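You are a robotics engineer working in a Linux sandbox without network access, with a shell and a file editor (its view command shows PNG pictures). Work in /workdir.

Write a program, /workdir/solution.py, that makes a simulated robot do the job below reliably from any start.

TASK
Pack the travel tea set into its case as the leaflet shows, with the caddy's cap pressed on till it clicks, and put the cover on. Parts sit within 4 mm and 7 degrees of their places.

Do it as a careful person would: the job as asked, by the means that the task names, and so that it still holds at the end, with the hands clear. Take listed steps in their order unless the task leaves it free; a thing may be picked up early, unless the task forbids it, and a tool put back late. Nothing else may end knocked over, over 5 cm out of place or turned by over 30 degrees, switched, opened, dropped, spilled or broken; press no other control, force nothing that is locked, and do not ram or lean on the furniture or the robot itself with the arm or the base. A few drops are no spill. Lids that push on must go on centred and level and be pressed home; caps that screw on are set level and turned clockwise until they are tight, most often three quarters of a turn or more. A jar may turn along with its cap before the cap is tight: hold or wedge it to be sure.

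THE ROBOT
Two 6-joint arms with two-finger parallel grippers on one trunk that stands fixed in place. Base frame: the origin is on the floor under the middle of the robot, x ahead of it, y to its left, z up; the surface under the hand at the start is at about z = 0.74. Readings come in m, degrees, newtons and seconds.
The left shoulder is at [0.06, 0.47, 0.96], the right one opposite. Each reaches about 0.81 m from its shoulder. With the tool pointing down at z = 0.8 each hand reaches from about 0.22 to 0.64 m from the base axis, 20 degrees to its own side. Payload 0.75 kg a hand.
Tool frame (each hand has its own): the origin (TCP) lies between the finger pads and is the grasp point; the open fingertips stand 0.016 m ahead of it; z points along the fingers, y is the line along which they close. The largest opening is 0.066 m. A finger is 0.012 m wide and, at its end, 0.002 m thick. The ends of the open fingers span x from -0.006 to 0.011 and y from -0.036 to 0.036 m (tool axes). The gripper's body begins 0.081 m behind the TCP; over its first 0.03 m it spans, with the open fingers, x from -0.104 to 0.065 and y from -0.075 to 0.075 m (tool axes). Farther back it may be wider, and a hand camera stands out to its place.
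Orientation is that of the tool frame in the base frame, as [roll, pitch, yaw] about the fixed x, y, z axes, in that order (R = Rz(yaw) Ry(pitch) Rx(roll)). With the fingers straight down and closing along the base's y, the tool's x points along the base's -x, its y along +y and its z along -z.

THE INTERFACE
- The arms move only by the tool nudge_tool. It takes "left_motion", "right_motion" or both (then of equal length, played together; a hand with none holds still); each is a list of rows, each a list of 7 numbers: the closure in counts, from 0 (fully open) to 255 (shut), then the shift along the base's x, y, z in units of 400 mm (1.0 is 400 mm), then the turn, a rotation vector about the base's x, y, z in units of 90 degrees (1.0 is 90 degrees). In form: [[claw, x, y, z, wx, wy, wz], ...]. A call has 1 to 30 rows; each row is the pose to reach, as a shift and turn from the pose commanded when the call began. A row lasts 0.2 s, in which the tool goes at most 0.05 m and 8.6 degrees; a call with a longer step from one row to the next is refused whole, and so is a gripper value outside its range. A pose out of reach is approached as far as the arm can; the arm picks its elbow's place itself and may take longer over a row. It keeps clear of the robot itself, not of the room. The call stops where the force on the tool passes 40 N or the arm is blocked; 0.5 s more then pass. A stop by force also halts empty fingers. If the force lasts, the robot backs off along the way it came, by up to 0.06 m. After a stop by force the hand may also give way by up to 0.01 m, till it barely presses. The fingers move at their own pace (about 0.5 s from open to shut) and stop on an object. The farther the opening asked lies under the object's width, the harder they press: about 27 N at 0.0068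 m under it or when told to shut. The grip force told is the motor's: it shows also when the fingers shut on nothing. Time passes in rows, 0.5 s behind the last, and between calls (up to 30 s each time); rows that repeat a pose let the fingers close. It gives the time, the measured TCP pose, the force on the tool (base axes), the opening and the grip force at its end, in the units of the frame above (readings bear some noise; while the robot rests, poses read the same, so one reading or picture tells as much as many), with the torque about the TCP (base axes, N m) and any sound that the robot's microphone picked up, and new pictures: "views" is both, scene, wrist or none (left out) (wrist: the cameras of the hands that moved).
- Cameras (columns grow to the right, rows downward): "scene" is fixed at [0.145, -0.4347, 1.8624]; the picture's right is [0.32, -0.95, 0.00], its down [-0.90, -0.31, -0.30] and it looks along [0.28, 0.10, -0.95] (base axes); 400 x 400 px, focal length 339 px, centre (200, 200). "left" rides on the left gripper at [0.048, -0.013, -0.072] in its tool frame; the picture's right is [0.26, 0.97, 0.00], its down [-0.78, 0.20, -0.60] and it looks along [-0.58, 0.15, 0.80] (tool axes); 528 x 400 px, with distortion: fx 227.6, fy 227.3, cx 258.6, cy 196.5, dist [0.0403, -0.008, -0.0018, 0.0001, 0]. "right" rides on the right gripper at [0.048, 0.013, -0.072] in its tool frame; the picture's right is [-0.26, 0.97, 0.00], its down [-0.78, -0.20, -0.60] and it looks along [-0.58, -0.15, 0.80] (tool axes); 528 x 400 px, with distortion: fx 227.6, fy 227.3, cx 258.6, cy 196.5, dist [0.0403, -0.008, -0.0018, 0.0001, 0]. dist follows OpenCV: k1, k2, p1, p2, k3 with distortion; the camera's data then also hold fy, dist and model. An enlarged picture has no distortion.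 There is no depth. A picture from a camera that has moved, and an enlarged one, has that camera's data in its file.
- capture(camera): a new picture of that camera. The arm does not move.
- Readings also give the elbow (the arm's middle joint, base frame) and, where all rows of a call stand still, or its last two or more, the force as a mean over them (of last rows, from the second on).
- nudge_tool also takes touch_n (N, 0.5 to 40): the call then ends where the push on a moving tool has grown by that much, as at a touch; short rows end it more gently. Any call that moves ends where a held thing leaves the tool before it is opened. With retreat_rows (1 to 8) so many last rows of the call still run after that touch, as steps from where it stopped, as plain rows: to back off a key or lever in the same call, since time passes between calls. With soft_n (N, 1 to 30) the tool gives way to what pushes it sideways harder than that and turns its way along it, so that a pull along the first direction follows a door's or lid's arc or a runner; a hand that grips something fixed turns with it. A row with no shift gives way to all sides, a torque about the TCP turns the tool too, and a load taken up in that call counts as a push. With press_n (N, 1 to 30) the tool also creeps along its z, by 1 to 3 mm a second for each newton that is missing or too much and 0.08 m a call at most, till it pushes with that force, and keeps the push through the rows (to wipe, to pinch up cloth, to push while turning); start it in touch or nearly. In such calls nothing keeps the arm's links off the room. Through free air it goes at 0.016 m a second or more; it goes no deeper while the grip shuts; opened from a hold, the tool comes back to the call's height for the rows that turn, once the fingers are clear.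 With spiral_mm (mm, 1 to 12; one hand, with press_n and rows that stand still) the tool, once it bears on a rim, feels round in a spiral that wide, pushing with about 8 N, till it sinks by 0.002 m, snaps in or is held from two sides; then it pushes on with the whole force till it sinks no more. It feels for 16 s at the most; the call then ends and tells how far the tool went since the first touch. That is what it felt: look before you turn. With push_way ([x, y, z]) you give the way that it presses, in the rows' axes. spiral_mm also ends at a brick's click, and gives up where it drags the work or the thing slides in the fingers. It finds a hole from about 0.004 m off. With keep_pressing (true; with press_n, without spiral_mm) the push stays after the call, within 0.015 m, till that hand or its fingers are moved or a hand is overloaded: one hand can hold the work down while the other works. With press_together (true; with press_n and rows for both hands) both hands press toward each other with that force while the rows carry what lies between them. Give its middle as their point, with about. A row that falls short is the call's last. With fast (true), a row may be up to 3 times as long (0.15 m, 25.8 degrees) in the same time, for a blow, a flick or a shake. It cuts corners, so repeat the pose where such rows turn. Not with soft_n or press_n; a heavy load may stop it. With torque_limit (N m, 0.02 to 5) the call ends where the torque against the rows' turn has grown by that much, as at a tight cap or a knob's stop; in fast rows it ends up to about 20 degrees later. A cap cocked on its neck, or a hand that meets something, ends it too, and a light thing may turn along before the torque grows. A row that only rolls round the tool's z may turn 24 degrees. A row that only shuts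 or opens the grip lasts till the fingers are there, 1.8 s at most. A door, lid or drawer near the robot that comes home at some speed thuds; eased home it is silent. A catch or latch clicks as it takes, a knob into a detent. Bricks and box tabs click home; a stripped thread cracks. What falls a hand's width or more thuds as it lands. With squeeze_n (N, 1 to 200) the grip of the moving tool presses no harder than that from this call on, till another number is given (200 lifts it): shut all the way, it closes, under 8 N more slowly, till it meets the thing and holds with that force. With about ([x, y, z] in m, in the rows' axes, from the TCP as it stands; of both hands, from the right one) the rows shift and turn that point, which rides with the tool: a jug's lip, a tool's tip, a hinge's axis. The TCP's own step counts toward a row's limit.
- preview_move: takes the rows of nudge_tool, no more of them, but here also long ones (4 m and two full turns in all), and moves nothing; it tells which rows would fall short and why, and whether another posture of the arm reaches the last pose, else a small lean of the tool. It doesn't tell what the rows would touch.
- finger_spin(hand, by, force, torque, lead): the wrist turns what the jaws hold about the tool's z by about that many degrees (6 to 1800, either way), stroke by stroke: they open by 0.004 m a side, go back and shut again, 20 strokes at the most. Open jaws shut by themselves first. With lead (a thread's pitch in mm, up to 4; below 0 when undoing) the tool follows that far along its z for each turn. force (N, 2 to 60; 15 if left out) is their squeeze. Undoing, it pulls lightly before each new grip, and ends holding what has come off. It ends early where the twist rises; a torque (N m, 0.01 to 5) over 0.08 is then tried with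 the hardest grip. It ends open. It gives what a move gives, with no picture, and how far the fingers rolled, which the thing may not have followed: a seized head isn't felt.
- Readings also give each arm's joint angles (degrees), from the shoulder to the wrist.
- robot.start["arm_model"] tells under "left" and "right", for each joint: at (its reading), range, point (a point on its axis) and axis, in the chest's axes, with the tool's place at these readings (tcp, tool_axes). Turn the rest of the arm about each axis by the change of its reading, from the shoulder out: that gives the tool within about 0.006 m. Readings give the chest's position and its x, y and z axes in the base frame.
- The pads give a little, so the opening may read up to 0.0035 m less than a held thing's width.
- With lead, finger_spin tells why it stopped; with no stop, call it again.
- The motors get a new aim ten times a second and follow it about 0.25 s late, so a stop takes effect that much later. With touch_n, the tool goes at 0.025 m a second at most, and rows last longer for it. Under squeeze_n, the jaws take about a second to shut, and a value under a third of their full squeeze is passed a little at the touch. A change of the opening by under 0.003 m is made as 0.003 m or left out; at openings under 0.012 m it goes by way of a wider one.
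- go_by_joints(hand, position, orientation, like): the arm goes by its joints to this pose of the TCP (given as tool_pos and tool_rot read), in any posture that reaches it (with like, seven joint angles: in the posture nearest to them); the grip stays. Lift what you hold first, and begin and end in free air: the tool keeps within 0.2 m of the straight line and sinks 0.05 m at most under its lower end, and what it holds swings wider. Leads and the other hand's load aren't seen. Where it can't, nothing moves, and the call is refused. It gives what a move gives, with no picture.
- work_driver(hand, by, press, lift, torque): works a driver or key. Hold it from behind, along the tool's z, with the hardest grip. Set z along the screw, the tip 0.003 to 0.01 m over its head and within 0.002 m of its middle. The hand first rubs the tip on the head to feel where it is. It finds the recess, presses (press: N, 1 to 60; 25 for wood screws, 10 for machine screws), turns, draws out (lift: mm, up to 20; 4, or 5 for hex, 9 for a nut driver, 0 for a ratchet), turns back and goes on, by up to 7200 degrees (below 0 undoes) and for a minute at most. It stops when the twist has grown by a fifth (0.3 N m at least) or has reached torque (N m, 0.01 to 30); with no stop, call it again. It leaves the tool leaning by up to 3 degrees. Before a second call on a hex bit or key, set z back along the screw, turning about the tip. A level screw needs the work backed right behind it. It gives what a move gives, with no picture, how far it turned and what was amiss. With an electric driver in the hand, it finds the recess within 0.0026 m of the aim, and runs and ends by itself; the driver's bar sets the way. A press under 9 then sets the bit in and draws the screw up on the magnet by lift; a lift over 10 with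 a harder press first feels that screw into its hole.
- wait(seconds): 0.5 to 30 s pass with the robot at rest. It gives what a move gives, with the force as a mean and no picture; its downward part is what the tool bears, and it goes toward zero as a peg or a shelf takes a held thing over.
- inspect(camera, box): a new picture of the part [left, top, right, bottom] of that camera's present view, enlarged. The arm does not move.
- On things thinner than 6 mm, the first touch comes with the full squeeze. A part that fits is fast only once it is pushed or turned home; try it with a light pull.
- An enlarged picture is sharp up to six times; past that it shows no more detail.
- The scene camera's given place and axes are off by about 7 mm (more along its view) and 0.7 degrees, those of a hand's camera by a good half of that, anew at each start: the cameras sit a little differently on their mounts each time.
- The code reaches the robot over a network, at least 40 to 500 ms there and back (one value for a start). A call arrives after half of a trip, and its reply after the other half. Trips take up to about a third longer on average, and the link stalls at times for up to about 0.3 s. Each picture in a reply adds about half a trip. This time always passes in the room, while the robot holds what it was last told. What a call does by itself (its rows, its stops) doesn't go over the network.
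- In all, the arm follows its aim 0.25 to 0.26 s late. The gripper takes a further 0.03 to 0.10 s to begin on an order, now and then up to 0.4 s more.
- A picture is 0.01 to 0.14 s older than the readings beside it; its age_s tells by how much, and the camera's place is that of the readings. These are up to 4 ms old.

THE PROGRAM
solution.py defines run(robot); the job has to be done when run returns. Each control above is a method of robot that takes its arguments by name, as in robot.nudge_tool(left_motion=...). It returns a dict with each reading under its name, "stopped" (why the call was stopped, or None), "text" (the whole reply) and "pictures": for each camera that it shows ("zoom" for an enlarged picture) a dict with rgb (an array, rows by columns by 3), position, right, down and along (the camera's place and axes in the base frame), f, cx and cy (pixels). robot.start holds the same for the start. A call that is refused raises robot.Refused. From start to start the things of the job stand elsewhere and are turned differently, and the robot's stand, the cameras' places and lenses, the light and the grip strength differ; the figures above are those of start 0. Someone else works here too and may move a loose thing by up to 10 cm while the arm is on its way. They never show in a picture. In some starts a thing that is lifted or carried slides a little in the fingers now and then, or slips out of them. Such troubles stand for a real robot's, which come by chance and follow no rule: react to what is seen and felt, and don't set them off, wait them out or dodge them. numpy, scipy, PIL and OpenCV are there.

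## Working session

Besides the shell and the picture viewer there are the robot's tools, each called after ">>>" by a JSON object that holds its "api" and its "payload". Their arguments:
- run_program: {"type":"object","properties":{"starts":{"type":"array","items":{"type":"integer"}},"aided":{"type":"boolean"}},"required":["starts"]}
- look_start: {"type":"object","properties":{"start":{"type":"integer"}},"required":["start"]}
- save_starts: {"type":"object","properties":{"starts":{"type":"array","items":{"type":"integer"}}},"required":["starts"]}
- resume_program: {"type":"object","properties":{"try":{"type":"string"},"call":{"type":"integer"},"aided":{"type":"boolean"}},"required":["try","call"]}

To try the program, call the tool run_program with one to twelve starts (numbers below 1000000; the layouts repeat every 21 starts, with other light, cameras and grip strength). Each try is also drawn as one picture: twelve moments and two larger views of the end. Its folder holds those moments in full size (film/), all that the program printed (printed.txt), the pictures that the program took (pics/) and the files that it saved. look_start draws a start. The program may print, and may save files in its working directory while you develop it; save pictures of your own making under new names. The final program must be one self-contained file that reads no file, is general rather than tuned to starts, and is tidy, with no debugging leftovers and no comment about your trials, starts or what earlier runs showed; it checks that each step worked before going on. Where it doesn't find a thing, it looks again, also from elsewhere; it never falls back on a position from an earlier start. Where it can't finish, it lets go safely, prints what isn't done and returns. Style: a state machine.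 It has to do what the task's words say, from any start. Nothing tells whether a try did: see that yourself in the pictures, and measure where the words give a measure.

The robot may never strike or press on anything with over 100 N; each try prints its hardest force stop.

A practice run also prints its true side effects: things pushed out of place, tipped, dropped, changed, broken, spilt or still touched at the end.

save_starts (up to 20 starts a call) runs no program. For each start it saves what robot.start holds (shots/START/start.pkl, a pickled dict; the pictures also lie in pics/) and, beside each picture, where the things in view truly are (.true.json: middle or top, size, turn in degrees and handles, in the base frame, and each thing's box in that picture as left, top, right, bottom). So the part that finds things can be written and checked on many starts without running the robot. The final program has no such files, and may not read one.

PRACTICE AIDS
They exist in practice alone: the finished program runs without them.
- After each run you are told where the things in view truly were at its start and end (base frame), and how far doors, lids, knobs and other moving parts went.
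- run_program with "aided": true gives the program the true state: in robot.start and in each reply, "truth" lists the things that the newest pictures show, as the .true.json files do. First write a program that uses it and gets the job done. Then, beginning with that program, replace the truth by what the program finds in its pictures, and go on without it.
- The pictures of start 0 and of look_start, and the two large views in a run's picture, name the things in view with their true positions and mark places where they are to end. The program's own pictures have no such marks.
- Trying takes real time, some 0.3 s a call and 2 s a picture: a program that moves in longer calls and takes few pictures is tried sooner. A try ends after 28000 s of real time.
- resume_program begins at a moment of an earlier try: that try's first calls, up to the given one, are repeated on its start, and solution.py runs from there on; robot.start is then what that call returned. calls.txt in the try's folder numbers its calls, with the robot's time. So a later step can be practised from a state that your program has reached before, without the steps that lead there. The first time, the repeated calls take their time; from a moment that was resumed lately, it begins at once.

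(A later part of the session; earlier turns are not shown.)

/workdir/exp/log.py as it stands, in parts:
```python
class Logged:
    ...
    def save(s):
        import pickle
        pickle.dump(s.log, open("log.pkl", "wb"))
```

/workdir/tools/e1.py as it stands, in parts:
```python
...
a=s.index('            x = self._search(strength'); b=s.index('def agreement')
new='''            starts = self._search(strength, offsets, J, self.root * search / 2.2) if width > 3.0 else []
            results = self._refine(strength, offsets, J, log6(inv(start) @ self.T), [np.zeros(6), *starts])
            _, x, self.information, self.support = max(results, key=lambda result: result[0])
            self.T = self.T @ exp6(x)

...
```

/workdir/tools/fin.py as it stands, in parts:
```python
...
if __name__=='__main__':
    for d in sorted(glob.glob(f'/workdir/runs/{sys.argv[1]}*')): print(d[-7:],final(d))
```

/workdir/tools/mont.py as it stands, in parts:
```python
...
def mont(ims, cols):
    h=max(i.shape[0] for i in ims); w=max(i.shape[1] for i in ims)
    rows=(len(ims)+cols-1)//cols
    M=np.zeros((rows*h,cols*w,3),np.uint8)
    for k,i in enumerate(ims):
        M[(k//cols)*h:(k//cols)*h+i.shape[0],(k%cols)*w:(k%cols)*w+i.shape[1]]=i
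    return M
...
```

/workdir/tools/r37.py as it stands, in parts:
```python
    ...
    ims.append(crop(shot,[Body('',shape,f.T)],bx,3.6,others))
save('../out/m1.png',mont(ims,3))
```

>>> {"api": "run_program", "payload": {"starts": [109,112,113,114,116,120,122,125,105,108,111,115]}}

```text
start 109: the program ran to its end; ended at 1410 s after 745 calls; force stops 0; side effects: none; picture: runs/026_start109/film.png
truly, at the start (base frame, m): fitted tea case middle [0.508, -0.169, 0.753], turned -88.0 degrees; clay brewing pot middle [0.595, 0.181, 0.771], turned 164.0 degrees; sharing pitcher middle [0.58, 0.262, 0.778], turned -90.0 degrees; sealed travel caddy middle [0.676, 0.256, 0.771], turned -121.0 degrees; tasting cup middle [0.413, 0.091, 0.765], turned 30.0 degrees; tasting cup middle [0.42, 0.262, 0.765], turned -90.0 degrees; tasting cup middle [0.304, 0.042, 0.765], turned -174.0 degrees; tasting cup middle [0.42, 0.17, 0.765], turned -90.0 degrees; steel infuser middle [0.583, 0.083, 0.766], turned -166.0 degrees; clay pot lid middle [0.5, 0.262, 0.761], turned -90.0 degrees; bamboo tea scoop middle [0.347, 0.194, 0.755], turned -97.0 degrees; bamboo case cover middle [0.451, -0.509, 0.8], turned 42.0 degrees; travel caddy cap middle [0.5, 0.17, 0.756], turned -90.0 degrees; tea ware board middle [0.46, 0.17, 0.744], turned -90.0 degrees; checked towel middle [0.394, 0.5, 0.762], its own corners [[0.302, 0.599, 0.771], [0.302, 0.393, 0.774], [0.489, 0.406, 0.746], [0.5, 0.617, 0.746]], 36% lying open
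truly, at the end (base frame, m): fitted tea case middle [0.51, -0.168, 0.753], turned -87.0 degrees; clay brewing pot middle [0.553, -0.076, 0.773], turned 79.0 degrees; sharing pitcher middle [0.557, -0.172, 0.78], turned 169.0 degrees; sealed travel caddy middle [0.383, 0.077, 0.771], turned 135.0 degrees; tasting cup middle [0.479, -0.067, 0.767], turned 5.0 degrees; tasting cup middle [0.483, -0.135, 0.767], turned -133.0 degrees; tasting cup middle [0.487, -0.204, 0.767], turned 148.0 degrees; tasting cup middle [0.491, -0.27, 0.767], turned -125.0 degrees; steel infuser middle [0.584, 0.082, 0.766], turned -165.0 degrees; clay pot lid middle [0.5, 0.262, 0.761], turned -90.0 degrees; bamboo tea scoop middle [0.436, -0.172, 0.768], turned -87.0 degrees; bamboo case cover middle [0.451, -0.509, 0.8], turned 42.0 degrees; travel caddy cap middle [0.495, 0.173, 0.756], turned -90.0 degrees; checked towel middle [0.394, 0.5, 0.762], its own corners [[0.302, 0.599, 0.771], [0.302, 0.393, 0.774], [0.489, 0.406, 0.746], [0.5, 0.617, 0.746]], 36% lying open; bamboo washing basket middle [0.5, 0.5, 0.777], turned -90.0 degrees
Not done: caddy, cap, infuser, lid, cover

start 112: the program ran to its end; ended at 1112 s after 610 calls; force stops 0; side effects: none; picture: runs/026_start112/film.png
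truly, at the start (base frame, m): fitted tea case middle [0.475, -0.103, 0.753], turned 171.0 degrees; clay brewing pot middle [0.58, 0.27, 0.771], turned -90.0 degrees; sharing pitcher middle [0.679, 0.386, 0.77], turned -147.0 degrees; sealed travel caddy middle [0.58, 0.178, 0.779], turned -90.0 degrees; tasting cup middle [0.501, 0.146, 0.765], turned 47.0 degrees; tasting cup middle [0.42, 0.362, 0.765], turned -90.0 degrees; tasting cup middle [0.582, 0.111, 0.757], turned -107.0 degrees; tasting cup middle [0.392, 0.294, 0.765], turned 103.0 degrees; steel infuser middle [0.671, 0.292, 0.758], turned -163.0 degrees; clay pot lid middle [0.494, 0.337, 0.761], turned 145.0 degrees; bamboo tea scoop middle [0.34, 0.32, 0.755], turned -90.0 degrees; bamboo case cover middle [0.475, -0.45, 0.8], turned -117.0 degrees; travel caddy cap middle [0.508, 0.227, 0.756], turned -98.0 degrees; tea ware board middle [0.46, 0.27, 0.744], turned -90.0 degrees; checked towel middle [0.394, 0.6, 0.762], its own corners [[0.302, 0.699, 0.771], [0.302, 0.493, 0.774], [0.489, 0.506, 0.746], [0.5, 0.717, 0.746]], 36% lying open; bamboo washing basket middle [0.5, 0.6, 0.777], turned -90.0 degrees
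truly, at the end (base frame, m): fitted tea case middle [0.475, -0.104, 0.753], turned 171.0 degrees; clay brewing pot middle [0.553, -0.165, 0.773], turned -169.0 degrees; sharing pitcher middle [0.464, -0.149, 0.78], turned 94.0 degrees; tasting cup middle [0.579, -0.096, 0.767], turned -28.0 degrees; tasting cup middle [0.513, -0.085, 0.767], turned -156.0 degrees; tasting cup middle [0.446, -0.076, 0.767], turned -85.0 degrees; tasting cup middle [0.378, -0.065, 0.767], turned 95.0 degrees; steel infuser middle [0.553, -0.164, 0.788], turned 134.0 degrees; clay pot lid middle [0.552, -0.165, 0.813], turned 74.0 degrees; bamboo tea scoop middle [0.487, -0.033, 0.768], turned -9.0 degrees; bamboo case cover middle [0.474, -0.105, 0.81], turned 171.0 degrees; checked towel middle [0.394, 0.6, 0.762], its own corners [[0.302, 0.699, 0.771], [0.302, 0.493, 0.774], [0.489, 0.506, 0.746], [0.5, 0.717, 0.746]], 36% lying open; bamboo washing basket middle [0.5, 0.6, 0.777], turned -90.0 degrees; red t-shirt middle [0.599, 0.608, 0.783], its own corners (two of the hem, then the upper outer ends) [[0.518, 0.619, 0.747], [0.607, 0.634, 0.746], [0.618, 0.507, 0.746], [0.545, 0.683, 0.747]], the middle of its top edge [0.687, 0.547, 0.747], 16% lying open
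The set is packed and covered.

start 113: the program ran to its end; ended at 1345 s after 653 calls; force stops 0; side effects: none; picture: runs/026_start113/film.png
truly, at the start (base frame, m): fitted tea case middle [0.504, -0.164, 0.753], turned -90.0 degrees; clay brewing pot middle [0.58, 0.17, 0.771], turned -90.0 degrees; sharing pitcher middle [0.676, 0.252, 0.77], turned 112.0 degrees; sealed travel caddy middle [0.664, 0.147, 0.771], turned -158.0 degrees; tasting cup middle [0.472, 0.076, 0.765], turned -153.0 degrees; tasting cup middle [0.42, 0.262, 0.765], turned -90.0 degrees; tasting cup middle [0.316, 0.102, 0.765], turned -65.0 degrees; tasting cup middle [0.4, 0.193, 0.765], turned -91.0 degrees; steel infuser middle [0.55, 0.078, 0.766], turned -20.0 degrees; clay pot lid middle [0.533, 0.266, 0.761], turned -39.0 degrees; bamboo tea scoop middle [0.34, 0.22, 0.755], turned -90.0 degrees; bamboo case cover middle [0.537, -0.52, 0.8], turned -160.0 degrees; travel caddy cap middle [0.464, 0.157, 0.756], turned 94.0 degrees; tea ware board middle [0.46, 0.17, 0.744], turned -90.0 degrees; checked towel middle [0.394, 0.5, 0.762], its own corners [[0.302, 0.599, 0.771], [0.302, 0.393, 0.774], [0.489, 0.406, 0.746], [0.5, 0.617, 0.746]], 36% lying open
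truly, at the end (base frame, m): fitted tea case middle [0.504, -0.164, 0.753], turned -90.0 degrees; clay brewing pot middle [0.55, -0.076, 0.773], turned -131.0 degrees; sharing pitcher middle [0.55, -0.169, 0.78], turned 68.0 degrees; sealed travel caddy middle [0.552, -0.255, 0.781], turned 141.0 degrees; tasting cup middle [0.481, -0.063, 0.767], turned -155.0 degrees; tasting cup middle [0.481, -0.13, 0.767], turned -133.0 degrees; tasting cup middle [0.482, -0.198, 0.767], turned -92.0 degrees; tasting cup middle [0.481, -0.265, 0.767], turned -120.0 degrees; steel infuser middle [0.552, -0.075, 0.788], turned -37.0 degrees; clay pot lid middle [0.552, -0.075, 0.813], turned -105.0 degrees; bamboo tea scoop middle [0.433, -0.164, 0.768], turned -90.0 degrees; bamboo case cover middle [0.505, -0.164, 0.81], turned -90.0 degrees; travel caddy cap middle [0.552, -0.255, 0.81], turned 18.0 degrees; checked towel middle [0.394, 0.5, 0.762], its own corners [[0.302, 0.599, 0.771], [0.302, 0.393, 0.774], [0.489, 0.406, 0.746], [0.5, 0.617, 0.746]], 36% lying open; bamboo washing basket middle [0.5, 0.5, 0.777], turned -90.0 degrees
The set is packed and covered.

start 114: the program ran to its end; ended at 1331 s after 620 calls; force stops 0; side effects: none; picture: runs/026_start114/film.png
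truly, at the start (base frame, m): fitted tea case middle [0.474, -0.21, 0.753], turned 76.0 degrees; clay brewing pot middle [0.58, 0.17, 0.771], turned -90.0 degrees; sharing pitcher middle [0.678, 0.205, 0.77], turned -24.0 degrees; sealed travel caddy middle [0.601, 0.093, 0.779], turned -128.0 degrees; tasting cup middle [0.42, 0.078, 0.765], turned -90.0 degrees; tasting cup middle [0.392, 0.244, 0.765], turned -59.0 degrees; tasting cup middle [0.348, 0.117, 0.765], turned -92.0 degrees; tasting cup middle [0.573, 0.261, 0.765], turned 8.0 degrees; steel infuser middle [0.499, 0.1, 0.766], turned -15.0 degrees; clay pot lid middle [0.5, 0.262, 0.761], turned -90.0 degrees; bamboo tea scoop middle [0.31, 0.233, 0.755], turned 111.0 degrees; bamboo case cover middle [0.482, -0.553, 0.8], turned 17.0 degrees; travel caddy cap middle [0.5, 0.17, 0.756], turned -90.0 degrees; tea ware board middle [0.46, 0.17, 0.744], turned -90.0 degrees; travel tea set leaflet middle [0.779, -0.16, 0.873], turned -96.0 degrees
truly, at the end (base frame, m): fitted tea case middle [0.475, -0.21, 0.753], turned 76.0 degrees; clay brewing pot middle [0.407, -0.282, 0.773], turned -159.0 degrees; sharing pitcher middle [0.43, -0.192, 0.78], turned -70.0 degrees; sealed travel caddy middle [0.452, -0.108, 0.781], turned -155.0 degrees; tasting cup middle [0.472, -0.314, 0.767], turned -150.0 degrees; tasting cup middle [0.489, -0.249, 0.767], turned -107.0 degrees; tasting cup middle [0.506, -0.182, 0.767], turned -124.0 degrees; steel infuser middle [0.407, -0.282, 0.788], turned -56.0 degrees; clay pot lid middle [0.407, -0.283, 0.813], turned -163.0 degrees; bamboo tea scoop middle [0.543, -0.227, 0.768], turned 76.0 degrees; bamboo case cover middle [0.474, -0.21, 0.81], turned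 75.0 degrees; travel caddy cap middle [0.452, -0.108, 0.81], turned -124.0 degrees; checked towel middle [0.394, 0.5, 0.762], its own corners [[0.302, 0.599, 0.771], [0.302, 0.393, 0.774], [0.489, 0.406, 0.746], [0.5, 0.617, 0.746]], 36% lying open; bamboo washing basket middle [0.5, 0.5, 0.777], turned -90.0 degrees
The set is packed and covered.

start 116: the program ran to its end; ended at 1220 s after 625 calls; force stops 0; side effects: none; picture: runs/026_start116/film.png
truly, at the start (base frame, m): fitted tea case middle [0.524, -0.156, 0.753], turned -88.0 degrees; clay brewing pot middle [0.675, 0.198, 0.763], turned -104.0 degrees; sharing pitcher middle [0.638, 0.277, 0.774], turned -85.0 degrees; sealed travel caddy middle [0.58, 0.078, 0.779], turned -90.0 degrees; tasting cup middle [0.411, 0.087, 0.765], turned -85.0 degrees; tasting cup middle [0.42, 0.262, 0.765], turned -90.0 degrees; tasting cup middle [0.307, 0.012, 0.76], turned -14.0 degrees; tasting cup middle [0.42, 0.17, 0.765], turned -90.0 degrees; steel infuser middle [0.49, 0.071, 0.766], turned 167.0 degrees; clay pot lid middle [0.5, 0.262, 0.761], turned -90.0 degrees; bamboo tea scoop middle [0.303, 0.237, 0.755], turned -46.0 degrees; bamboo case cover middle [0.484, -0.489, 0.8], turned -98.0 degrees; travel caddy cap middle [0.5, 0.17, 0.756], turned -90.0 degrees; tea ware board middle [0.46, 0.17, 0.744], turned -90.0 degrees; checked towel middle [0.394, 0.5, 0.762], its own corners [[0.302, 0.599, 0.771], [0.302, 0.393, 0.774], [0.489, 0.406, 0.746], [0.5, 0.617, 0.746]], 36% lying open
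truly, at the end (base frame, m): fitted tea case middle [0.524, -0.156, 0.753], turned -88.0 degrees; clay brewing pot middle [0.569, -0.065, 0.773], turned -137.0 degrees; sealed travel caddy middle [0.575, -0.246, 0.781], turned -159.0 degrees; tasting cup middle [0.497, -0.054, 0.767], turned -94.0 degrees; tasting cup middle [0.5, -0.122, 0.767], turned -140.0 degrees; tasting cup middle [0.502, -0.191, 0.767], turned -93.0 degrees; tasting cup middle [0.504, -0.259, 0.767], turned -137.0 degrees; steel infuser middle [0.568, -0.065, 0.788], turned 148.0 degrees; clay pot lid middle [0.568, -0.065, 0.813], turned -148.0 degrees; bamboo tea scoop middle [0.453, -0.158, 0.768], turned -88.0 degrees; bamboo case cover middle [0.524, -0.157, 0.81], turned -88.0 degrees; travel caddy cap middle [0.575, -0.246, 0.81], turned -168.0 degrees; checked towel middle [0.394, 0.5, 0.762], its own corners [[0.302, 0.599, 0.771], [0.302, 0.393, 0.774], [0.489, 0.406, 0.746], [0.5, 0.617, 0.746]], 36% lying open; bamboo washing basket middle [0.5, 0.5, 0.777], turned -90.0 degrees
The set is packed and covered.

start 120: the program ran to its end; ended at 991 s after 577 calls; force stops 0; side effects: none; picture: runs/026_start120/film.png
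truly, at the start (base frame, m): fitted tea case middle [0.491, -0.148, 0.753], turned -85.0 degrees; clay brewing pot middle [0.677, 0.278, 0.763], turned -23.0 degrees; sharing pitcher middle [0.58, 0.262, 0.778], turned -90.0 degrees; sealed travel caddy middle [0.654, 0.199, 0.771], turned 0.0 degrees; tasting cup middle [0.42, 0.078, 0.765], turned -90.0 degrees; tasting cup middle [0.389, 0.245, 0.765], turned -173.0 degrees; tasting cup middle [0.347, 0.06, 0.765], turned 132.0 degrees; tasting cup middle [0.465, 0.175, 0.765], turned 50.0 degrees; steel infuser middle [0.5, 0.078, 0.766], turned -90.0 degrees; clay pot lid middle [0.5, 0.262, 0.761], turned -90.0 degrees; bamboo tea scoop middle [0.308, 0.245, 0.755], turned 108.0 degrees; bamboo case cover middle [0.498, -0.524, 0.8], turned -95.0 degrees; travel caddy cap middle [0.574, 0.141, 0.756], turned -177.0 degrees; tea ware board middle [0.46, 0.17, 0.744], turned -90.0 degrees; checked towel middle [0.394, 0.5, 0.762], its own corners [[0.302, 0.599, 0.771], [0.302, 0.393, 0.774], [0.489, 0.406, 0.746], [0.5, 0.617, 0.746]], 36% lying open; bamboo washing basket middle [0.5, 0.5, 0.777], turned -90.0 degrees
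truly, at the end (base frame, m): fitted tea case middle [0.491, -0.148, 0.753], turned -85.0 degrees; clay brewing pot middle [0.531, -0.055, 0.773], turned -83.0 degrees; sharing pitcher middle [0.54, -0.148, 0.78], turned -128.0 degrees; sealed travel caddy middle [0.547, -0.234, 0.781], turned -44.0 degrees; tasting cup middle [0.465, -0.115, 0.767], turned 150.0 degrees; tasting cup middle [0.47, -0.183, 0.767], turned 112.0 degrees; tasting cup middle [0.477, -0.252, 0.767], turned -4.0 degrees; steel infuser middle [0.532, -0.056, 0.788], turned -107.0 degrees; clay pot lid middle [0.532, -0.057, 0.813], turned -173.0 degrees; bamboo tea scoop middle [0.421, -0.153, 0.768], turned 95.0 degrees; bamboo case cover middle [0.492, -0.147, 0.81], turned 95.0 degrees; travel caddy cap middle [0.547, -0.234, 0.81], turned 100.0 degrees; checked towel middle [0.394, 0.5, 0.762], its own corners [[0.302, 0.599, 0.771], [0.302, 0.393, 0.774], [0.489, 0.406, 0.746], [0.5, 0.617, 0.746]], 36% lying open; bamboo washing basket middle [0.5, 0.5, 0.777], turned -90.0 degrees
The set is packed and covered.

start 122: the program ran to its end; ended at 1279 s after 668 calls; force stops 0; side effects: none; picture: runs/026_start122/film.png
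truly, at the start (base frame, m): fitted tea case middle [0.518, -0.242, 0.753], turned -97.0 degrees; clay brewing pot middle [0.551, 0.294, 0.771], turned -180.0 degrees; sharing pitcher middle [0.641, 0.295, 0.774], turned 148.0 degrees; sealed travel caddy middle [0.678, 0.164, 0.771], turned -124.0 degrees; tasting cup middle [0.327, 0.131, 0.765], turned 159.0 degrees; tasting cup middle [0.393, 0.247, 0.765], turned -98.0 degrees; tasting cup middle [0.349, 0.009, 0.757], turned 10.0 degrees; tasting cup middle [0.569, 0.163, 0.765], turned 46.0 degrees; steel infuser middle [0.5, 0.078, 0.766], turned -90.0 degrees; clay pot lid middle [0.476, 0.251, 0.761], turned -171.0 degrees; bamboo tea scoop middle [0.317, 0.236, 0.755], turned -78.0 degrees; bamboo case cover middle [0.491, -0.534, 0.8], turned -7.0 degrees; travel caddy cap middle [0.447, 0.158, 0.756], turned 171.0 degrees; checked towel middle [0.394, 0.5, 0.762], its own corners [[0.302, 0.599, 0.771], [0.302, 0.393, 0.774], [0.489, 0.406, 0.746], [0.5, 0.617, 0.746]], 36% lying open; bamboo washing basket middle [0.5, 0.5, 0.777], turned -90.0 degrees; tea ware board middle [0.46, 0.17, 0.744], turned -90.0 degrees
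truly, at the end (base frame, m): fitted tea case middle [0.518, -0.242, 0.753], turned -97.0 degrees; clay brewing pot middle [0.577, -0.161, 0.773], turned 75.0 degrees; sharing pitcher middle [0.565, -0.253, 0.78], turned -6.0 degrees; tasting cup middle [0.507, -0.137, 0.767], turned 129.0 degrees; clay pot lid middle [0.578, -0.16, 0.813], turned 36.0 degrees; bamboo tea scoop middle [0.447, -0.233, 0.768], turned -97.0 degrees; bamboo case cover middle [0.518, -0.242, 0.81], turned 83.0 degrees; checked towel middle [0.394, 0.5, 0.762], its own corners [[0.302, 0.599, 0.771], [0.302, 0.393, 0.774], [0.489, 0.406, 0.746], [0.5, 0.617, 0.746]], 36% lying open; bamboo washing basket middle [0.5, 0.5, 0.777], turned -90.0 degrees
The set is packed and covered.

start 125: the program ran to its end; ended at 1162 s after 634 calls; force stops 0; side effects: none; picture: runs/026_start125/film.png
truly, at the start (base frame, m): fitted tea case middle [0.499, -0.145, 0.753], turned -91.0 degrees; clay brewing pot middle [0.576, 0.074, 0.771], turned -100.0 degrees; sharing pitcher middle [0.591, 0.279, 0.778], turned -20.0 degrees; sealed travel caddy middle [0.677, 0.197, 0.771], turned -111.0 degrees; tasting cup middle [0.42, 0.078, 0.765], turned -90.0 degrees; tasting cup middle [0.42, 0.262, 0.765], turned -90.0 degrees; tasting cup middle [0.298, 0.015, 0.761], turned -68.0 degrees; tasting cup middle [0.42, 0.17, 0.765], turned -90.0 degrees; steel infuser middle [0.579, 0.191, 0.766], turned -144.0 degrees; clay pot lid middle [0.5, 0.262, 0.761], turned -90.0 degrees; bamboo tea scoop middle [0.317, 0.202, 0.755], turned 38.0 degrees; bamboo case cover middle [0.483, -0.547, 0.8], turned -139.0 degrees; travel caddy cap middle [0.5, 0.17, 0.756], turned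 -90.0 degrees; tea ware board middle [0.46, 0.17, 0.744], turned -90.0 degrees; checked towel middle [0.394, 0.5, 0.762], its own corners [[0.302, 0.599, 0.771], [0.302, 0.393, 0.774], [0.489, 0.406, 0.746], [0.5, 0.617, 0.746]], 36% lying open; bamboo washing basket middle [0.5, 0.5, 0.777], turned -90.0 degrees
truly, at the end (base frame, m): fitted tea case middle [0.499, -0.145, 0.753], turned -91.0 degrees; clay brewing pot middle [0.549, -0.058, 0.773], turned -121.0 degrees; sharing pitcher middle [0.546, -0.15, 0.78], turned -91.0 degrees; sealed travel caddy middle [0.545, -0.237, 0.781], turned -179.0 degrees; tasting cup middle [0.476, -0.111, 0.767], turned -138.0 degrees; tasting cup middle [0.475, -0.178, 0.767], turned -121.0 degrees; tasting cup middle [0.474, -0.246, 0.767], turned -128.0 degrees; steel infuser middle [0.548, -0.056, 0.788], turned 142.0 degrees; clay pot lid middle [0.549, -0.055, 0.813], turned -158.0 degrees; bamboo tea scoop middle [0.429, -0.143, 0.768], turned -91.0 degrees; bamboo case cover middle [0.499, -0.144, 0.81], turned -91.0 degrees; travel caddy cap middle [0.545, -0.237, 0.81], turned 169.0 degrees; checked towel middle [0.394, 0.5, 0.762], its own corners [[0.302, 0.599, 0.771], [0.302, 0.393, 0.774], [0.489, 0.406, 0.746], [0.5, 0.617, 0.746]], 36% lying open; bamboo washing basket middle [0.5, 0.5, 0.777], turned -90.0 degrees
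The set is packed and covered.

start 105: the program ran to its end; ended at 766 s after 462 calls; force stops 0; side effects: none; picture: runs/026_start105/film.png
truly, at the start (base frame, m): fitted tea case middle [0.482, -0.362, 0.753], turned -105.0 degrees; clay brewing pot middle [0.676, 0.064, 0.763], turned 24.0 degrees; sharing pitcher middle [0.581, 0.1, 0.778], turned -126.0 degrees; sealed travel caddy middle [0.598, -0.131, 0.779], turned 46.0 degrees; tasting cup middle [0.433, -0.103, 0.765], turned 92.0 degrees; tasting cup middle [0.42, 0.062, 0.765], turned -90.0 degrees; tasting cup middle [0.313, -0.139, 0.765], turned -67.0 degrees; tasting cup middle [0.42, -0.03, 0.765], turned -90.0 degrees; steel infuser middle [0.5, -0.122, 0.766], turned -90.0 degrees; clay pot lid middle [0.5, 0.062, 0.761], turned -90.0 degrees; bamboo tea scoop middle [0.323, 0.012, 0.755], turned -25.0 degrees; bamboo case cover middle [0.473, -0.697, 0.8], turned 178.0 degrees; travel caddy cap middle [0.497, -0.012, 0.756], turned -4.0 degrees; tea ware board middle [0.46, -0.03, 0.744], turned -90.0 degrees; travel tea set leaflet middle [0.767, -0.347, 0.873], turned -89.0 degrees; checked towel middle [0.394, 0.3, 0.762], its own corners [[0.302, 0.399, 0.771], [0.302, 0.193, 0.774], [0.489, 0.206, 0.746], [0.5, 0.417, 0.746]], 36% lying open
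truly, at the end (base frame, m): fitted tea case middle [0.482, -0.362, 0.753], turned -105.0 degrees; clay brewing pot middle [0.549, -0.289, 0.773], turned 13.0 degrees; steel infuser middle [0.549, -0.288, 0.788], turned -96.0 degrees; bamboo case cover middle [0.481, -0.363, 0.81], turned -105.0 degrees; travel caddy cap middle [0.505, -0.463, 0.81], turned -67.0 degrees
The set is packed and covered.

start 108: the program ran to its end; ended at 1367 s after 682 calls; force stops 0; side effects: none; picture: runs/026_start108/film.png
truly, at the start (base frame, m): fitted tea case middle [0.567, -0.213, 0.753], turned -89.0 degrees; clay brewing pot middle [0.64, 0.062, 0.771], turned -141.0 degrees; sharing pitcher middle [0.63, 0.212, 0.778], turned -90.0 degrees; sealed travel caddy middle [0.724, 0.216, 0.771], turned -85.0 degrees; tasting cup middle [0.47, 0.028, 0.765], turned -90.0 degrees; tasting cup middle [0.47, 0.212, 0.765], turned -90.0 degrees; tasting cup middle [0.388, -0.034, 0.761], turned -163.0 degrees; tasting cup middle [0.48, 0.11, 0.765], turned -72.0 degrees; steel infuser middle [0.55, 0.028, 0.766], turned -90.0 degrees; clay pot lid middle [0.55, 0.212, 0.761], turned -90.0 degrees; bamboo tea scoop middle [0.412, 0.133, 0.755], turned -91.0 degrees; bamboo case cover middle [0.492, -0.561, 0.8], turned 129.0 degrees; travel caddy cap middle [0.55, 0.12, 0.756], turned -90.0 degrees; tea ware board middle [0.51, 0.12, 0.744], turned -90.0 degrees; checked towel middle [0.444, 0.45, 0.762], its own corners [[0.352, 0.549, 0.771], [0.352, 0.343, 0.774], [0.539, 0.356, 0.746], [0.55, 0.567, 0.746]], 36% lying open; bamboo washing basket middle [0.55, 0.45, 0.777], turned -90.0 degrees
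truly, at the end (base frame, m): fitted tea case middle [0.567, -0.213, 0.753], turned -89.0 degrees; sharing pitcher middle [0.613, -0.218, 0.78], turned 177.0 degrees; sealed travel caddy middle [0.616, -0.304, 0.781], turned 120.0 degrees; tasting cup middle [0.542, -0.111, 0.767], turned -110.0 degrees; tasting cup middle [0.542, -0.18, 0.767], turned -139.0 degrees; tasting cup middle [0.543, -0.247, 0.767], turned 93.0 degrees; clay pot lid middle [0.615, -0.123, 0.813], turned 138.0 degrees; bamboo tea scoop middle [0.495, -0.215, 0.768], turned -89.0 degrees; bamboo case cover middle [0.568, -0.214, 0.81], turned 91.0 degrees; checked towel middle [0.444, 0.45, 0.762], its own corners [[0.352, 0.549, 0.771], [0.352, 0.343, 0.774], [0.539, 0.356, 0.746], [0.55, 0.567, 0.746]], 36% lying open
The set is packed and covered.

start 111: the program ran to its end; ended at 1310 s after 706 calls; force stops 0; side effects: none; picture: runs/026_start111/film.png
truly, at the start (base frame, m): fitted tea case middle [0.505, -0.137, 0.753], turned -93.0 degrees; clay brewing pot middle [0.674, 0.12, 0.763], turned -159.0 degrees; sharing pitcher middle [0.61, 0.303, 0.778], turned -147.0 degrees; sealed travel caddy middle [0.673, 0.217, 0.771], turned -109.0 degrees; tasting cup middle [0.442, 0.071, 0.765], turned 151.0 degrees; tasting cup middle [0.42, 0.262, 0.765], turned -90.0 degrees; tasting cup middle [0.349, 0.126, 0.765], turned -79.0 degrees; tasting cup middle [0.42, 0.17, 0.765], turned -90.0 degrees; steel infuser middle [0.536, 0.069, 0.766], turned -122.0 degrees; clay pot lid middle [0.5, 0.262, 0.761], turned -90.0 degrees; bamboo tea scoop middle [0.309, 0.243, 0.755], turned 54.0 degrees; bamboo case cover middle [0.443, -0.489, 0.8],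 turned -16.0 degrees; travel caddy cap middle [0.488, 0.183, 0.756], turned -67.0 degrees; tea ware board middle [0.46, 0.17, 0.744], turned -90.0 degrees; travel tea set leaflet middle [0.742, -0.155, 0.873], turned -89.0 degrees; checked towel middle [0.394, 0.5, 0.762], its own corners [[0.302, 0.599, 0.771], [0.302, 0.393, 0.774], [0.489, 0.406, 0.746], [0.5, 0.617, 0.746]], 36% lying open
truly, at the end (base frame, m): fitted tea case middle [0.505, -0.137, 0.753], turned -93.0 degrees; clay brewing pot middle [0.557, -0.052, 0.773], turned -163.0 degrees; sealed travel caddy middle [0.548, -0.231, 0.781], turned -139.0 degrees; tasting cup middle [0.48, -0.169, 0.767], turned -126.0 degrees; tasting cup middle [0.476, -0.238, 0.767], turned -151.0 degrees; steel infuser middle [0.557, -0.051, 0.788], turned -149.0 degrees; clay pot lid middle [0.557, -0.052, 0.813], turned -146.0 degrees; bamboo tea scoop middle [0.435, -0.134, 0.768], turned 87.0 degrees; bamboo case cover middle [0.506, -0.137, 0.81], turned 87.0 degrees; travel caddy cap middle [0.548, -0.231, 0.81], turned -156.0 degrees; checked towel middle [0.394, 0.5, 0.762], its own corners [[0.302, 0.599, 0.771], [0.302, 0.393, 0.774], [0.489, 0.406, 0.746], [0.5, 0.617, 0.746]], 36% lying open; bamboo washing basket middle [0.5, 0.5, 0.777], turned -90.0 degrees
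The set is packed and covered.

start 115: the program ran to its end; ended at 1151 s after 561 calls; force stops 0; side effects: none; picture: runs/026_start115/film.png
truly, at the start (base frame, m): fitted tea case middle [0.514, -0.263, 0.753], turned -84.0 degrees; clay brewing pot middle [0.576, 0.065, 0.771], turned -90.0 degrees; sharing pitcher middle [0.637, 0.148, 0.774], turned -148.0 degrees; sealed travel caddy middle [0.523, -0.017, 0.779], turned -176.0 degrees; tasting cup middle [0.416, 0.011, 0.765], turned 163.0 degrees; tasting cup middle [0.417, 0.158, 0.765], turned -90.0 degrees; tasting cup middle [0.315, -0.072, 0.765], turned -145.0 degrees; tasting cup middle [0.39, 0.088, 0.765], turned -83.0 degrees; steel infuser middle [0.664, 0.066, 0.758], turned -171.0 degrees; clay pot lid middle [0.497, 0.158, 0.761], turned -90.0 degrees; bamboo tea scoop middle [0.337, 0.117, 0.755], turned -90.0 degrees; bamboo case cover middle [0.48, -0.651, 0.8], turned 170.0 degrees; travel caddy cap middle [0.496, 0.066, 0.756], turned -90.0 degrees; checked towel middle [0.394, 0.4, 0.762], its own corners [[0.302, 0.499, 0.771], [0.302, 0.293, 0.774], [0.489, 0.306, 0.746], [0.5, 0.517, 0.746]], 36% lying open; bamboo washing basket middle [0.5, 0.4, 0.777], turned -90.0 degrees; red t-shirt middle [0.599, 0.407, 0.783], its own corners (two of the hem, then the upper outer ends) [[0.518, 0.419, 0.747], [0.607, 0.434, 0.746], [0.618, 0.307, 0.746], [0.545, 0.483, 0.747]], the middle of its top edge [0.687, 0.347, 0.747], 16% lying open
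truly, at the end (base frame, m): fitted tea case middle [0.514, -0.263, 0.753], turned -84.0 degrees; clay brewing pot middle [0.552, -0.17, 0.773], turned -163.0 degrees; sharing pitcher middle [0.56, -0.262, 0.78], turned -166.0 degrees; sealed travel caddy middle [0.571, -0.35, 0.781], turned 151.0 degrees; tasting cup middle [0.48, -0.164, 0.767], turned 139.0 degrees; tasting cup middle [0.486, -0.232, 0.767], turned -117.0 degrees; tasting cup middle [0.493, -0.299, 0.767], turned 179.0 degrees; tasting cup middle [0.502, -0.368, 0.767], turned -112.0 degrees; steel infuser middle [0.552, -0.17, 0.788], turned -157.0 degrees; clay pot lid middle [0.552, -0.169, 0.813], turned -154.0 degrees; bamboo tea scoop middle [0.442, -0.271, 0.768], turned 96.0 degrees; bamboo case cover middle [0.513, -0.264, 0.81], turned -84.0 degrees; travel caddy cap middle [0.571, -0.35, 0.81], turned -99.0 degrees; checked towel middle [0.394, 0.4, 0.762], its own corners [[0.302, 0.499, 0.771], [0.302, 0.293, 0.774], [0.489, 0.306, 0.746], [0.5, 0.517, 0.746]], 36% lying open
The set is packed and covered.
```

```bash
cd /workdir && cp solution.py sol_026.py && ls runs/026_start109 && ls runs/026_start109/pics | grep png | tr '\n' ' ' && sed -n 1,5p runs/026_start109/calls.txt | cut -c1-400; cat tools/lg.py
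```

```text
calls.txt
film
film.png
pics
printed.txt
solution.py
000_left.png 000_right.png 000_scene.png 005_left.png 008_left.png 010_left.png 013_left.png 015_left.png 018_left.png 020_left.png 023_left.png 025_left.png 031_right.png 033_right.png 036_right.png 038_right.png 041_right.png 043_right.png 046_right.png 048_right.png 057_left.png 060_left.png 066_left.png 068_left.png 071_left.png 078_left.png 088_right.png 090_right.png 096_right.png 098_right.png 101_right.png 103_right.png 108_right.png 113_right.png 119_right.png 121_right.png 127_right.png 129_right.png 131_right.png 134_right.png 138_right.png 142_right.png 148_right.png 150_right.png 156_right.png 159_right.png 161_right.png 164_right.png 168_right.png 172_right.png 182_left.png 184_left.png 189_left.png 191_left.png 194_left.png 200_left.png 209_right.png 211_right.png 218_right.png 220_right.png 222_right.png 224_right.png 228_right.png 233_right.png 241_left.png 243_left.png 248_left.png 250_left.png 252_left.png 259_left.png 268_right.png 270_right.png 275_right.png 278_right.png 280_right.png 282_right.png 288_right.png 292_right.png 300_left.png 302_left.png 307_left.png 310_left.png 312_left.png 319_left.png 327_right.png 329_right.png 335_right.png 337_right.png 339_right.png 341_right.png 345_right.png 349_right.png 358_left.png 360_left.png 365_left.png 371_left.png 373_left.png 375_left.png 380_left.png 382_left.png 387_left.png 391_left.png 393_left.png 400_left.png 405_left.png 407_left.png 412_left.png 416_left.png 418_left.png 423_left.png 432_right.png 434_right.png 440_right.png 443_right.png 445_right.png 447_right.png 453_right.png 457_right.png 461_right.png 464_right.png 469_right.png 472_right.png 474_right.png 476_right.png 481_right.png 485_right.png 489_right.png 491_right.png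 497_right.png 500_right.png 502_right.png 504_right.png 508_right.png 512_right.png 516_right.png 518_right.png 523_right.png 527_right.png 529_right.png 531_right.png 535_right.png 539_right.png 543_right.png 545_right.png 548_right.png 550_right.png 552_right.png 557_right.png 561_right.png 565_right.png 567_right.png 570_right.png 572_right.png 574_right.png 580_right.png 585_right.png 589_right.png 591_right.png 593_right.png 595_right.png 601_right.png 606_right.png 608_right.png 613_right.png 617_right.png 619_right.png 621_right.png 625_right.png 629_right.png 633_right.png 635_right.png 637_right.png 639_right.png 641_right.png 645_right.png 650_right.png 654_right.png 656_right.png 658_right.png 660_right.png 662_right.png 667_right.png 671_right.png 675_right.png 677_right.png 679_right.png 681_right.png 688_right.png 695_left.png 697_left.png 699_left.png 705_left.png 707_left.png 712_left.png 715_left.png 717_left.png 723_left.png 729_left.png 731_left.png 743_left.png 745_left.png 747_left.png 750_left.png 752_left.png 757_left.png 760_left.png 762_left.png 768_left.png 777_right.png 779_right.png 784_right.png 786_right.png 788_right.png 790_right.png 795_right.png 799_right.png 1 4.2 s nudge_tool
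2 8.2 s nudge_tool
3 10.6 s nudge_tool
4 10.7 s capture
5 13.8 s nudge_tool
import sys,pickle,glob,io,json,os; from dev import *
def rundir(run): return sorted(glob.glob(f'/workdir/runs/{run}*'))[0]
def load(run): return pickle.load(open(rundir(run)+'/log.pkl','rb'))
def thaw(data):
    class U(pickle.Unpickler):
        def find_class(s,m,n): return Exception if n=='Refused' else super().find_class(m,n)
        def persistent_load(s,k):
            a,b=k.split(':'); return SHAPES.get(b) if a=='shape' else getattr(sol,b) if a=='class' else None
    j=U(io.BytesIO(data)).load(); S=j.scene
    if S.packed: S.shapes=dict(SHAPES); S.shapes['case']=S.bodies['case'].shape=filled(S.packed)
    return j
class Run:
    def __init__(s,run):
        s.dir=rundir(run); s.log,s.snaps=load(run)
        fs=sorted(glob.glob(s.dir+'/pics/*.png'),key=lambda f:int(os.path.basename(f).split('_')[0]))
        fs=[f for f in fs if not os.path.basename(f).startswith('000')]
        s.files=dict(zip([i for i,e in enumerate(s.log) if e['name']=='capture'],fs))
    def picture(s,i):
        p=dict(list(s.log[i]['out']['pictures'].values())[0]); p['rgb']=cv2.imread(s.files[i])[...,::-1].copy(); return p
    def look(s,i):
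        "job before look i, its focus, and the (masked) shot"
        focus,data=s.snaps['look',i]; job=thaw(data); p=s.picture(i); shot=Shot(job.arm,p); shot.rgb=p['rgb']; shot.play=job.arm.play.copy(); shot.mask_fingers()
        return job,focus,shot
    def state(s,i,name=None): return thaw(next(v for k,v in s.snaps.items() if k[0]=='state' and k[1]==i and name in (None,k[2])))
    def truth(s,i): return s.log[i]['out'].get('truth')
def crop(shot,bodies,box=None,S=2.0,others=()):
    im=cv2.resize(shot.rgb,None,fx=S,fy=S,interpolation=cv2.INTER_CUBIC); im=np.uint8(255*(im/255.)**.8)
    for k,b in enumerate(bodies):
        for u in shot.edges(b.shape,b.T,others)[0]: cv2.circle(im,tuple(int(x) for x in np.round((u+.5)*S-.5)),1,[(255,0,255),(0,255,255),(0,255,0)][k%3],-1)
    return im if box is None else im[int(box[1]*S):int(box[3]*S),int(box[0]*S):int(box[2]*S)]
if __name__=='__main__':
    log,snaps=load(sys.argv[1]); a,b=int(sys.argv[2]),int(sys.argv[3])
    for i in range(a,min(b+1,len(log))):
        e=log[i]; o=e['out']
        if e['name']!='nudge_tool': print(i,e['name'],e['tag']); continue
        h='left' if 'left_motion' in e['args'] else 'right'; r=np.array(e['args'][h+'_motion'])
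        print(i,e['tag'][:8],h[0],len(r),'d',(r[-1,1:4]*400).round(0),(r[-1,4:]*90).round(0),'p',(np.array(o[h+'_tool_pos'])*1e3).round(1),'q',np.array(o[h+'_joint angles'])[[0,1,3,4,5,6]].round(0),'f',np.array(o[h+'_contact_force']).round(0),'w%.1f'%(o[h+'_grip_width']*1e3),'STOP' if o['stopped'] else '',o.get('heard',''))
```

View /workdir/runs/026_start109/film.png

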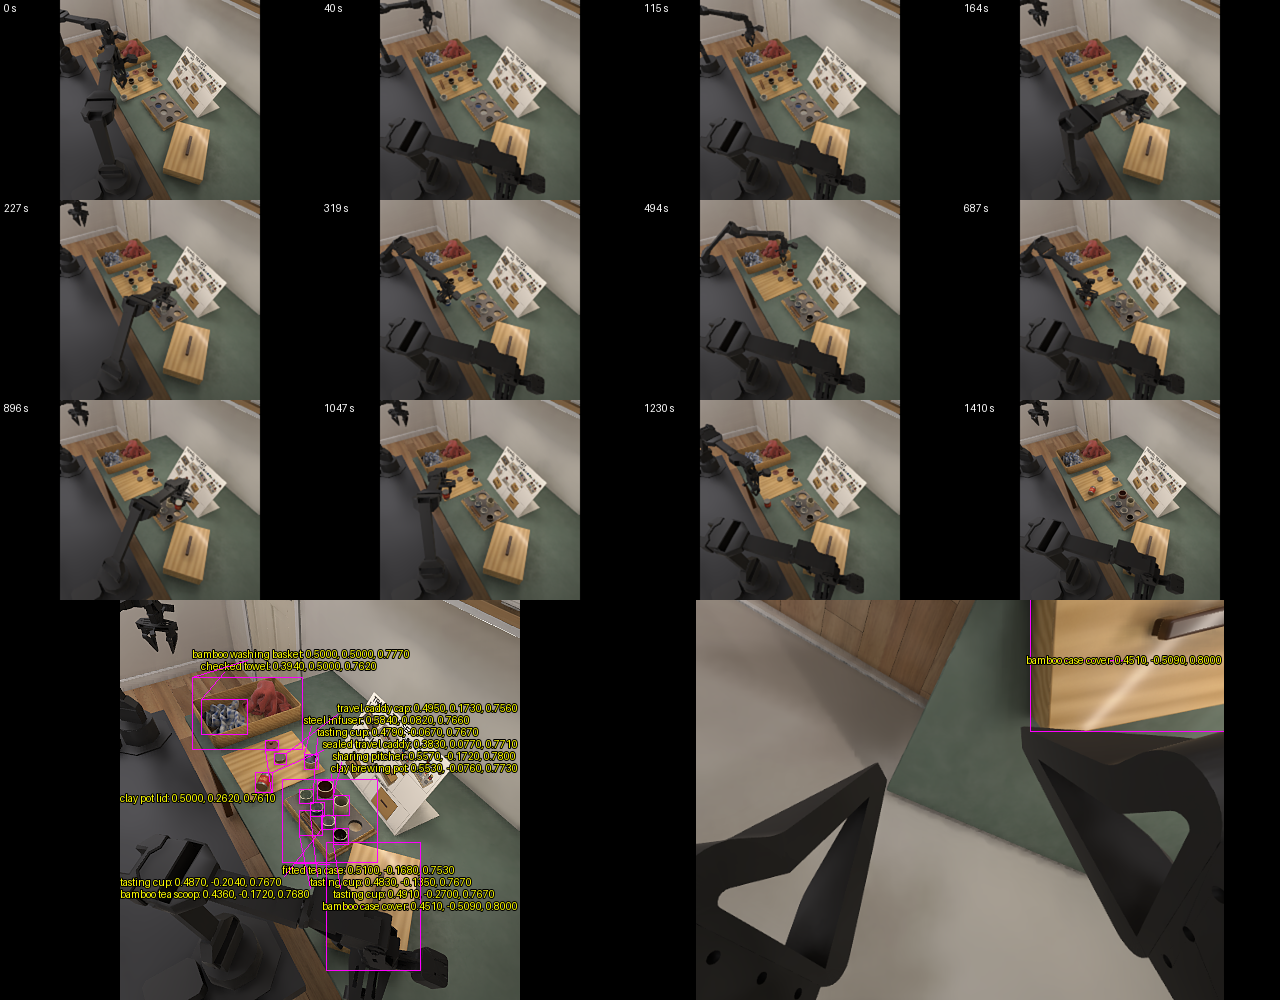

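```bash
cd /workdir/tools && cat > pm.py <<'E'
import sys,glob,os; from dev import *
# pm.py RUN a b [cols] [scale]: montage of the program's pictures numbered a..b
d=sorted(glob.glob(f'/workdir/runs/{sys.argv[1]}*'))[0]; a,b=int(sys.argv[2]),int(sys.argv[3]); cols=int(sys.argv[4]) if len(sys.argv)>4 else 6; S=float(sys.argv[5]) if len(sys.argv)>5 else .6
ims=[]
for f in sorted(glob.glob(d+'/pics/*.png'),key=lambda f:int(os.path.basename(f).split('_')[0])):
    n=int(os.path.basename(f).split('_')[0])
    if a<=n<=b:
        im=cv2.resize(cv2.imread(f)[...,::-1].copy(),None,fx=S,fy=S,interpolation=cv2.INTER_AREA); im=np.uint8(255*(im/255.)**.8)
        cv2.putText(im,os.path.basename(f)[:-4],(4,16),0,.5,(255,255,0),1); ims.append(im)
save('../out/m1.png',mont(ims,cols))
E
python pm.py 026_start109 355 512 7 .5
```

```text
(no output)
```

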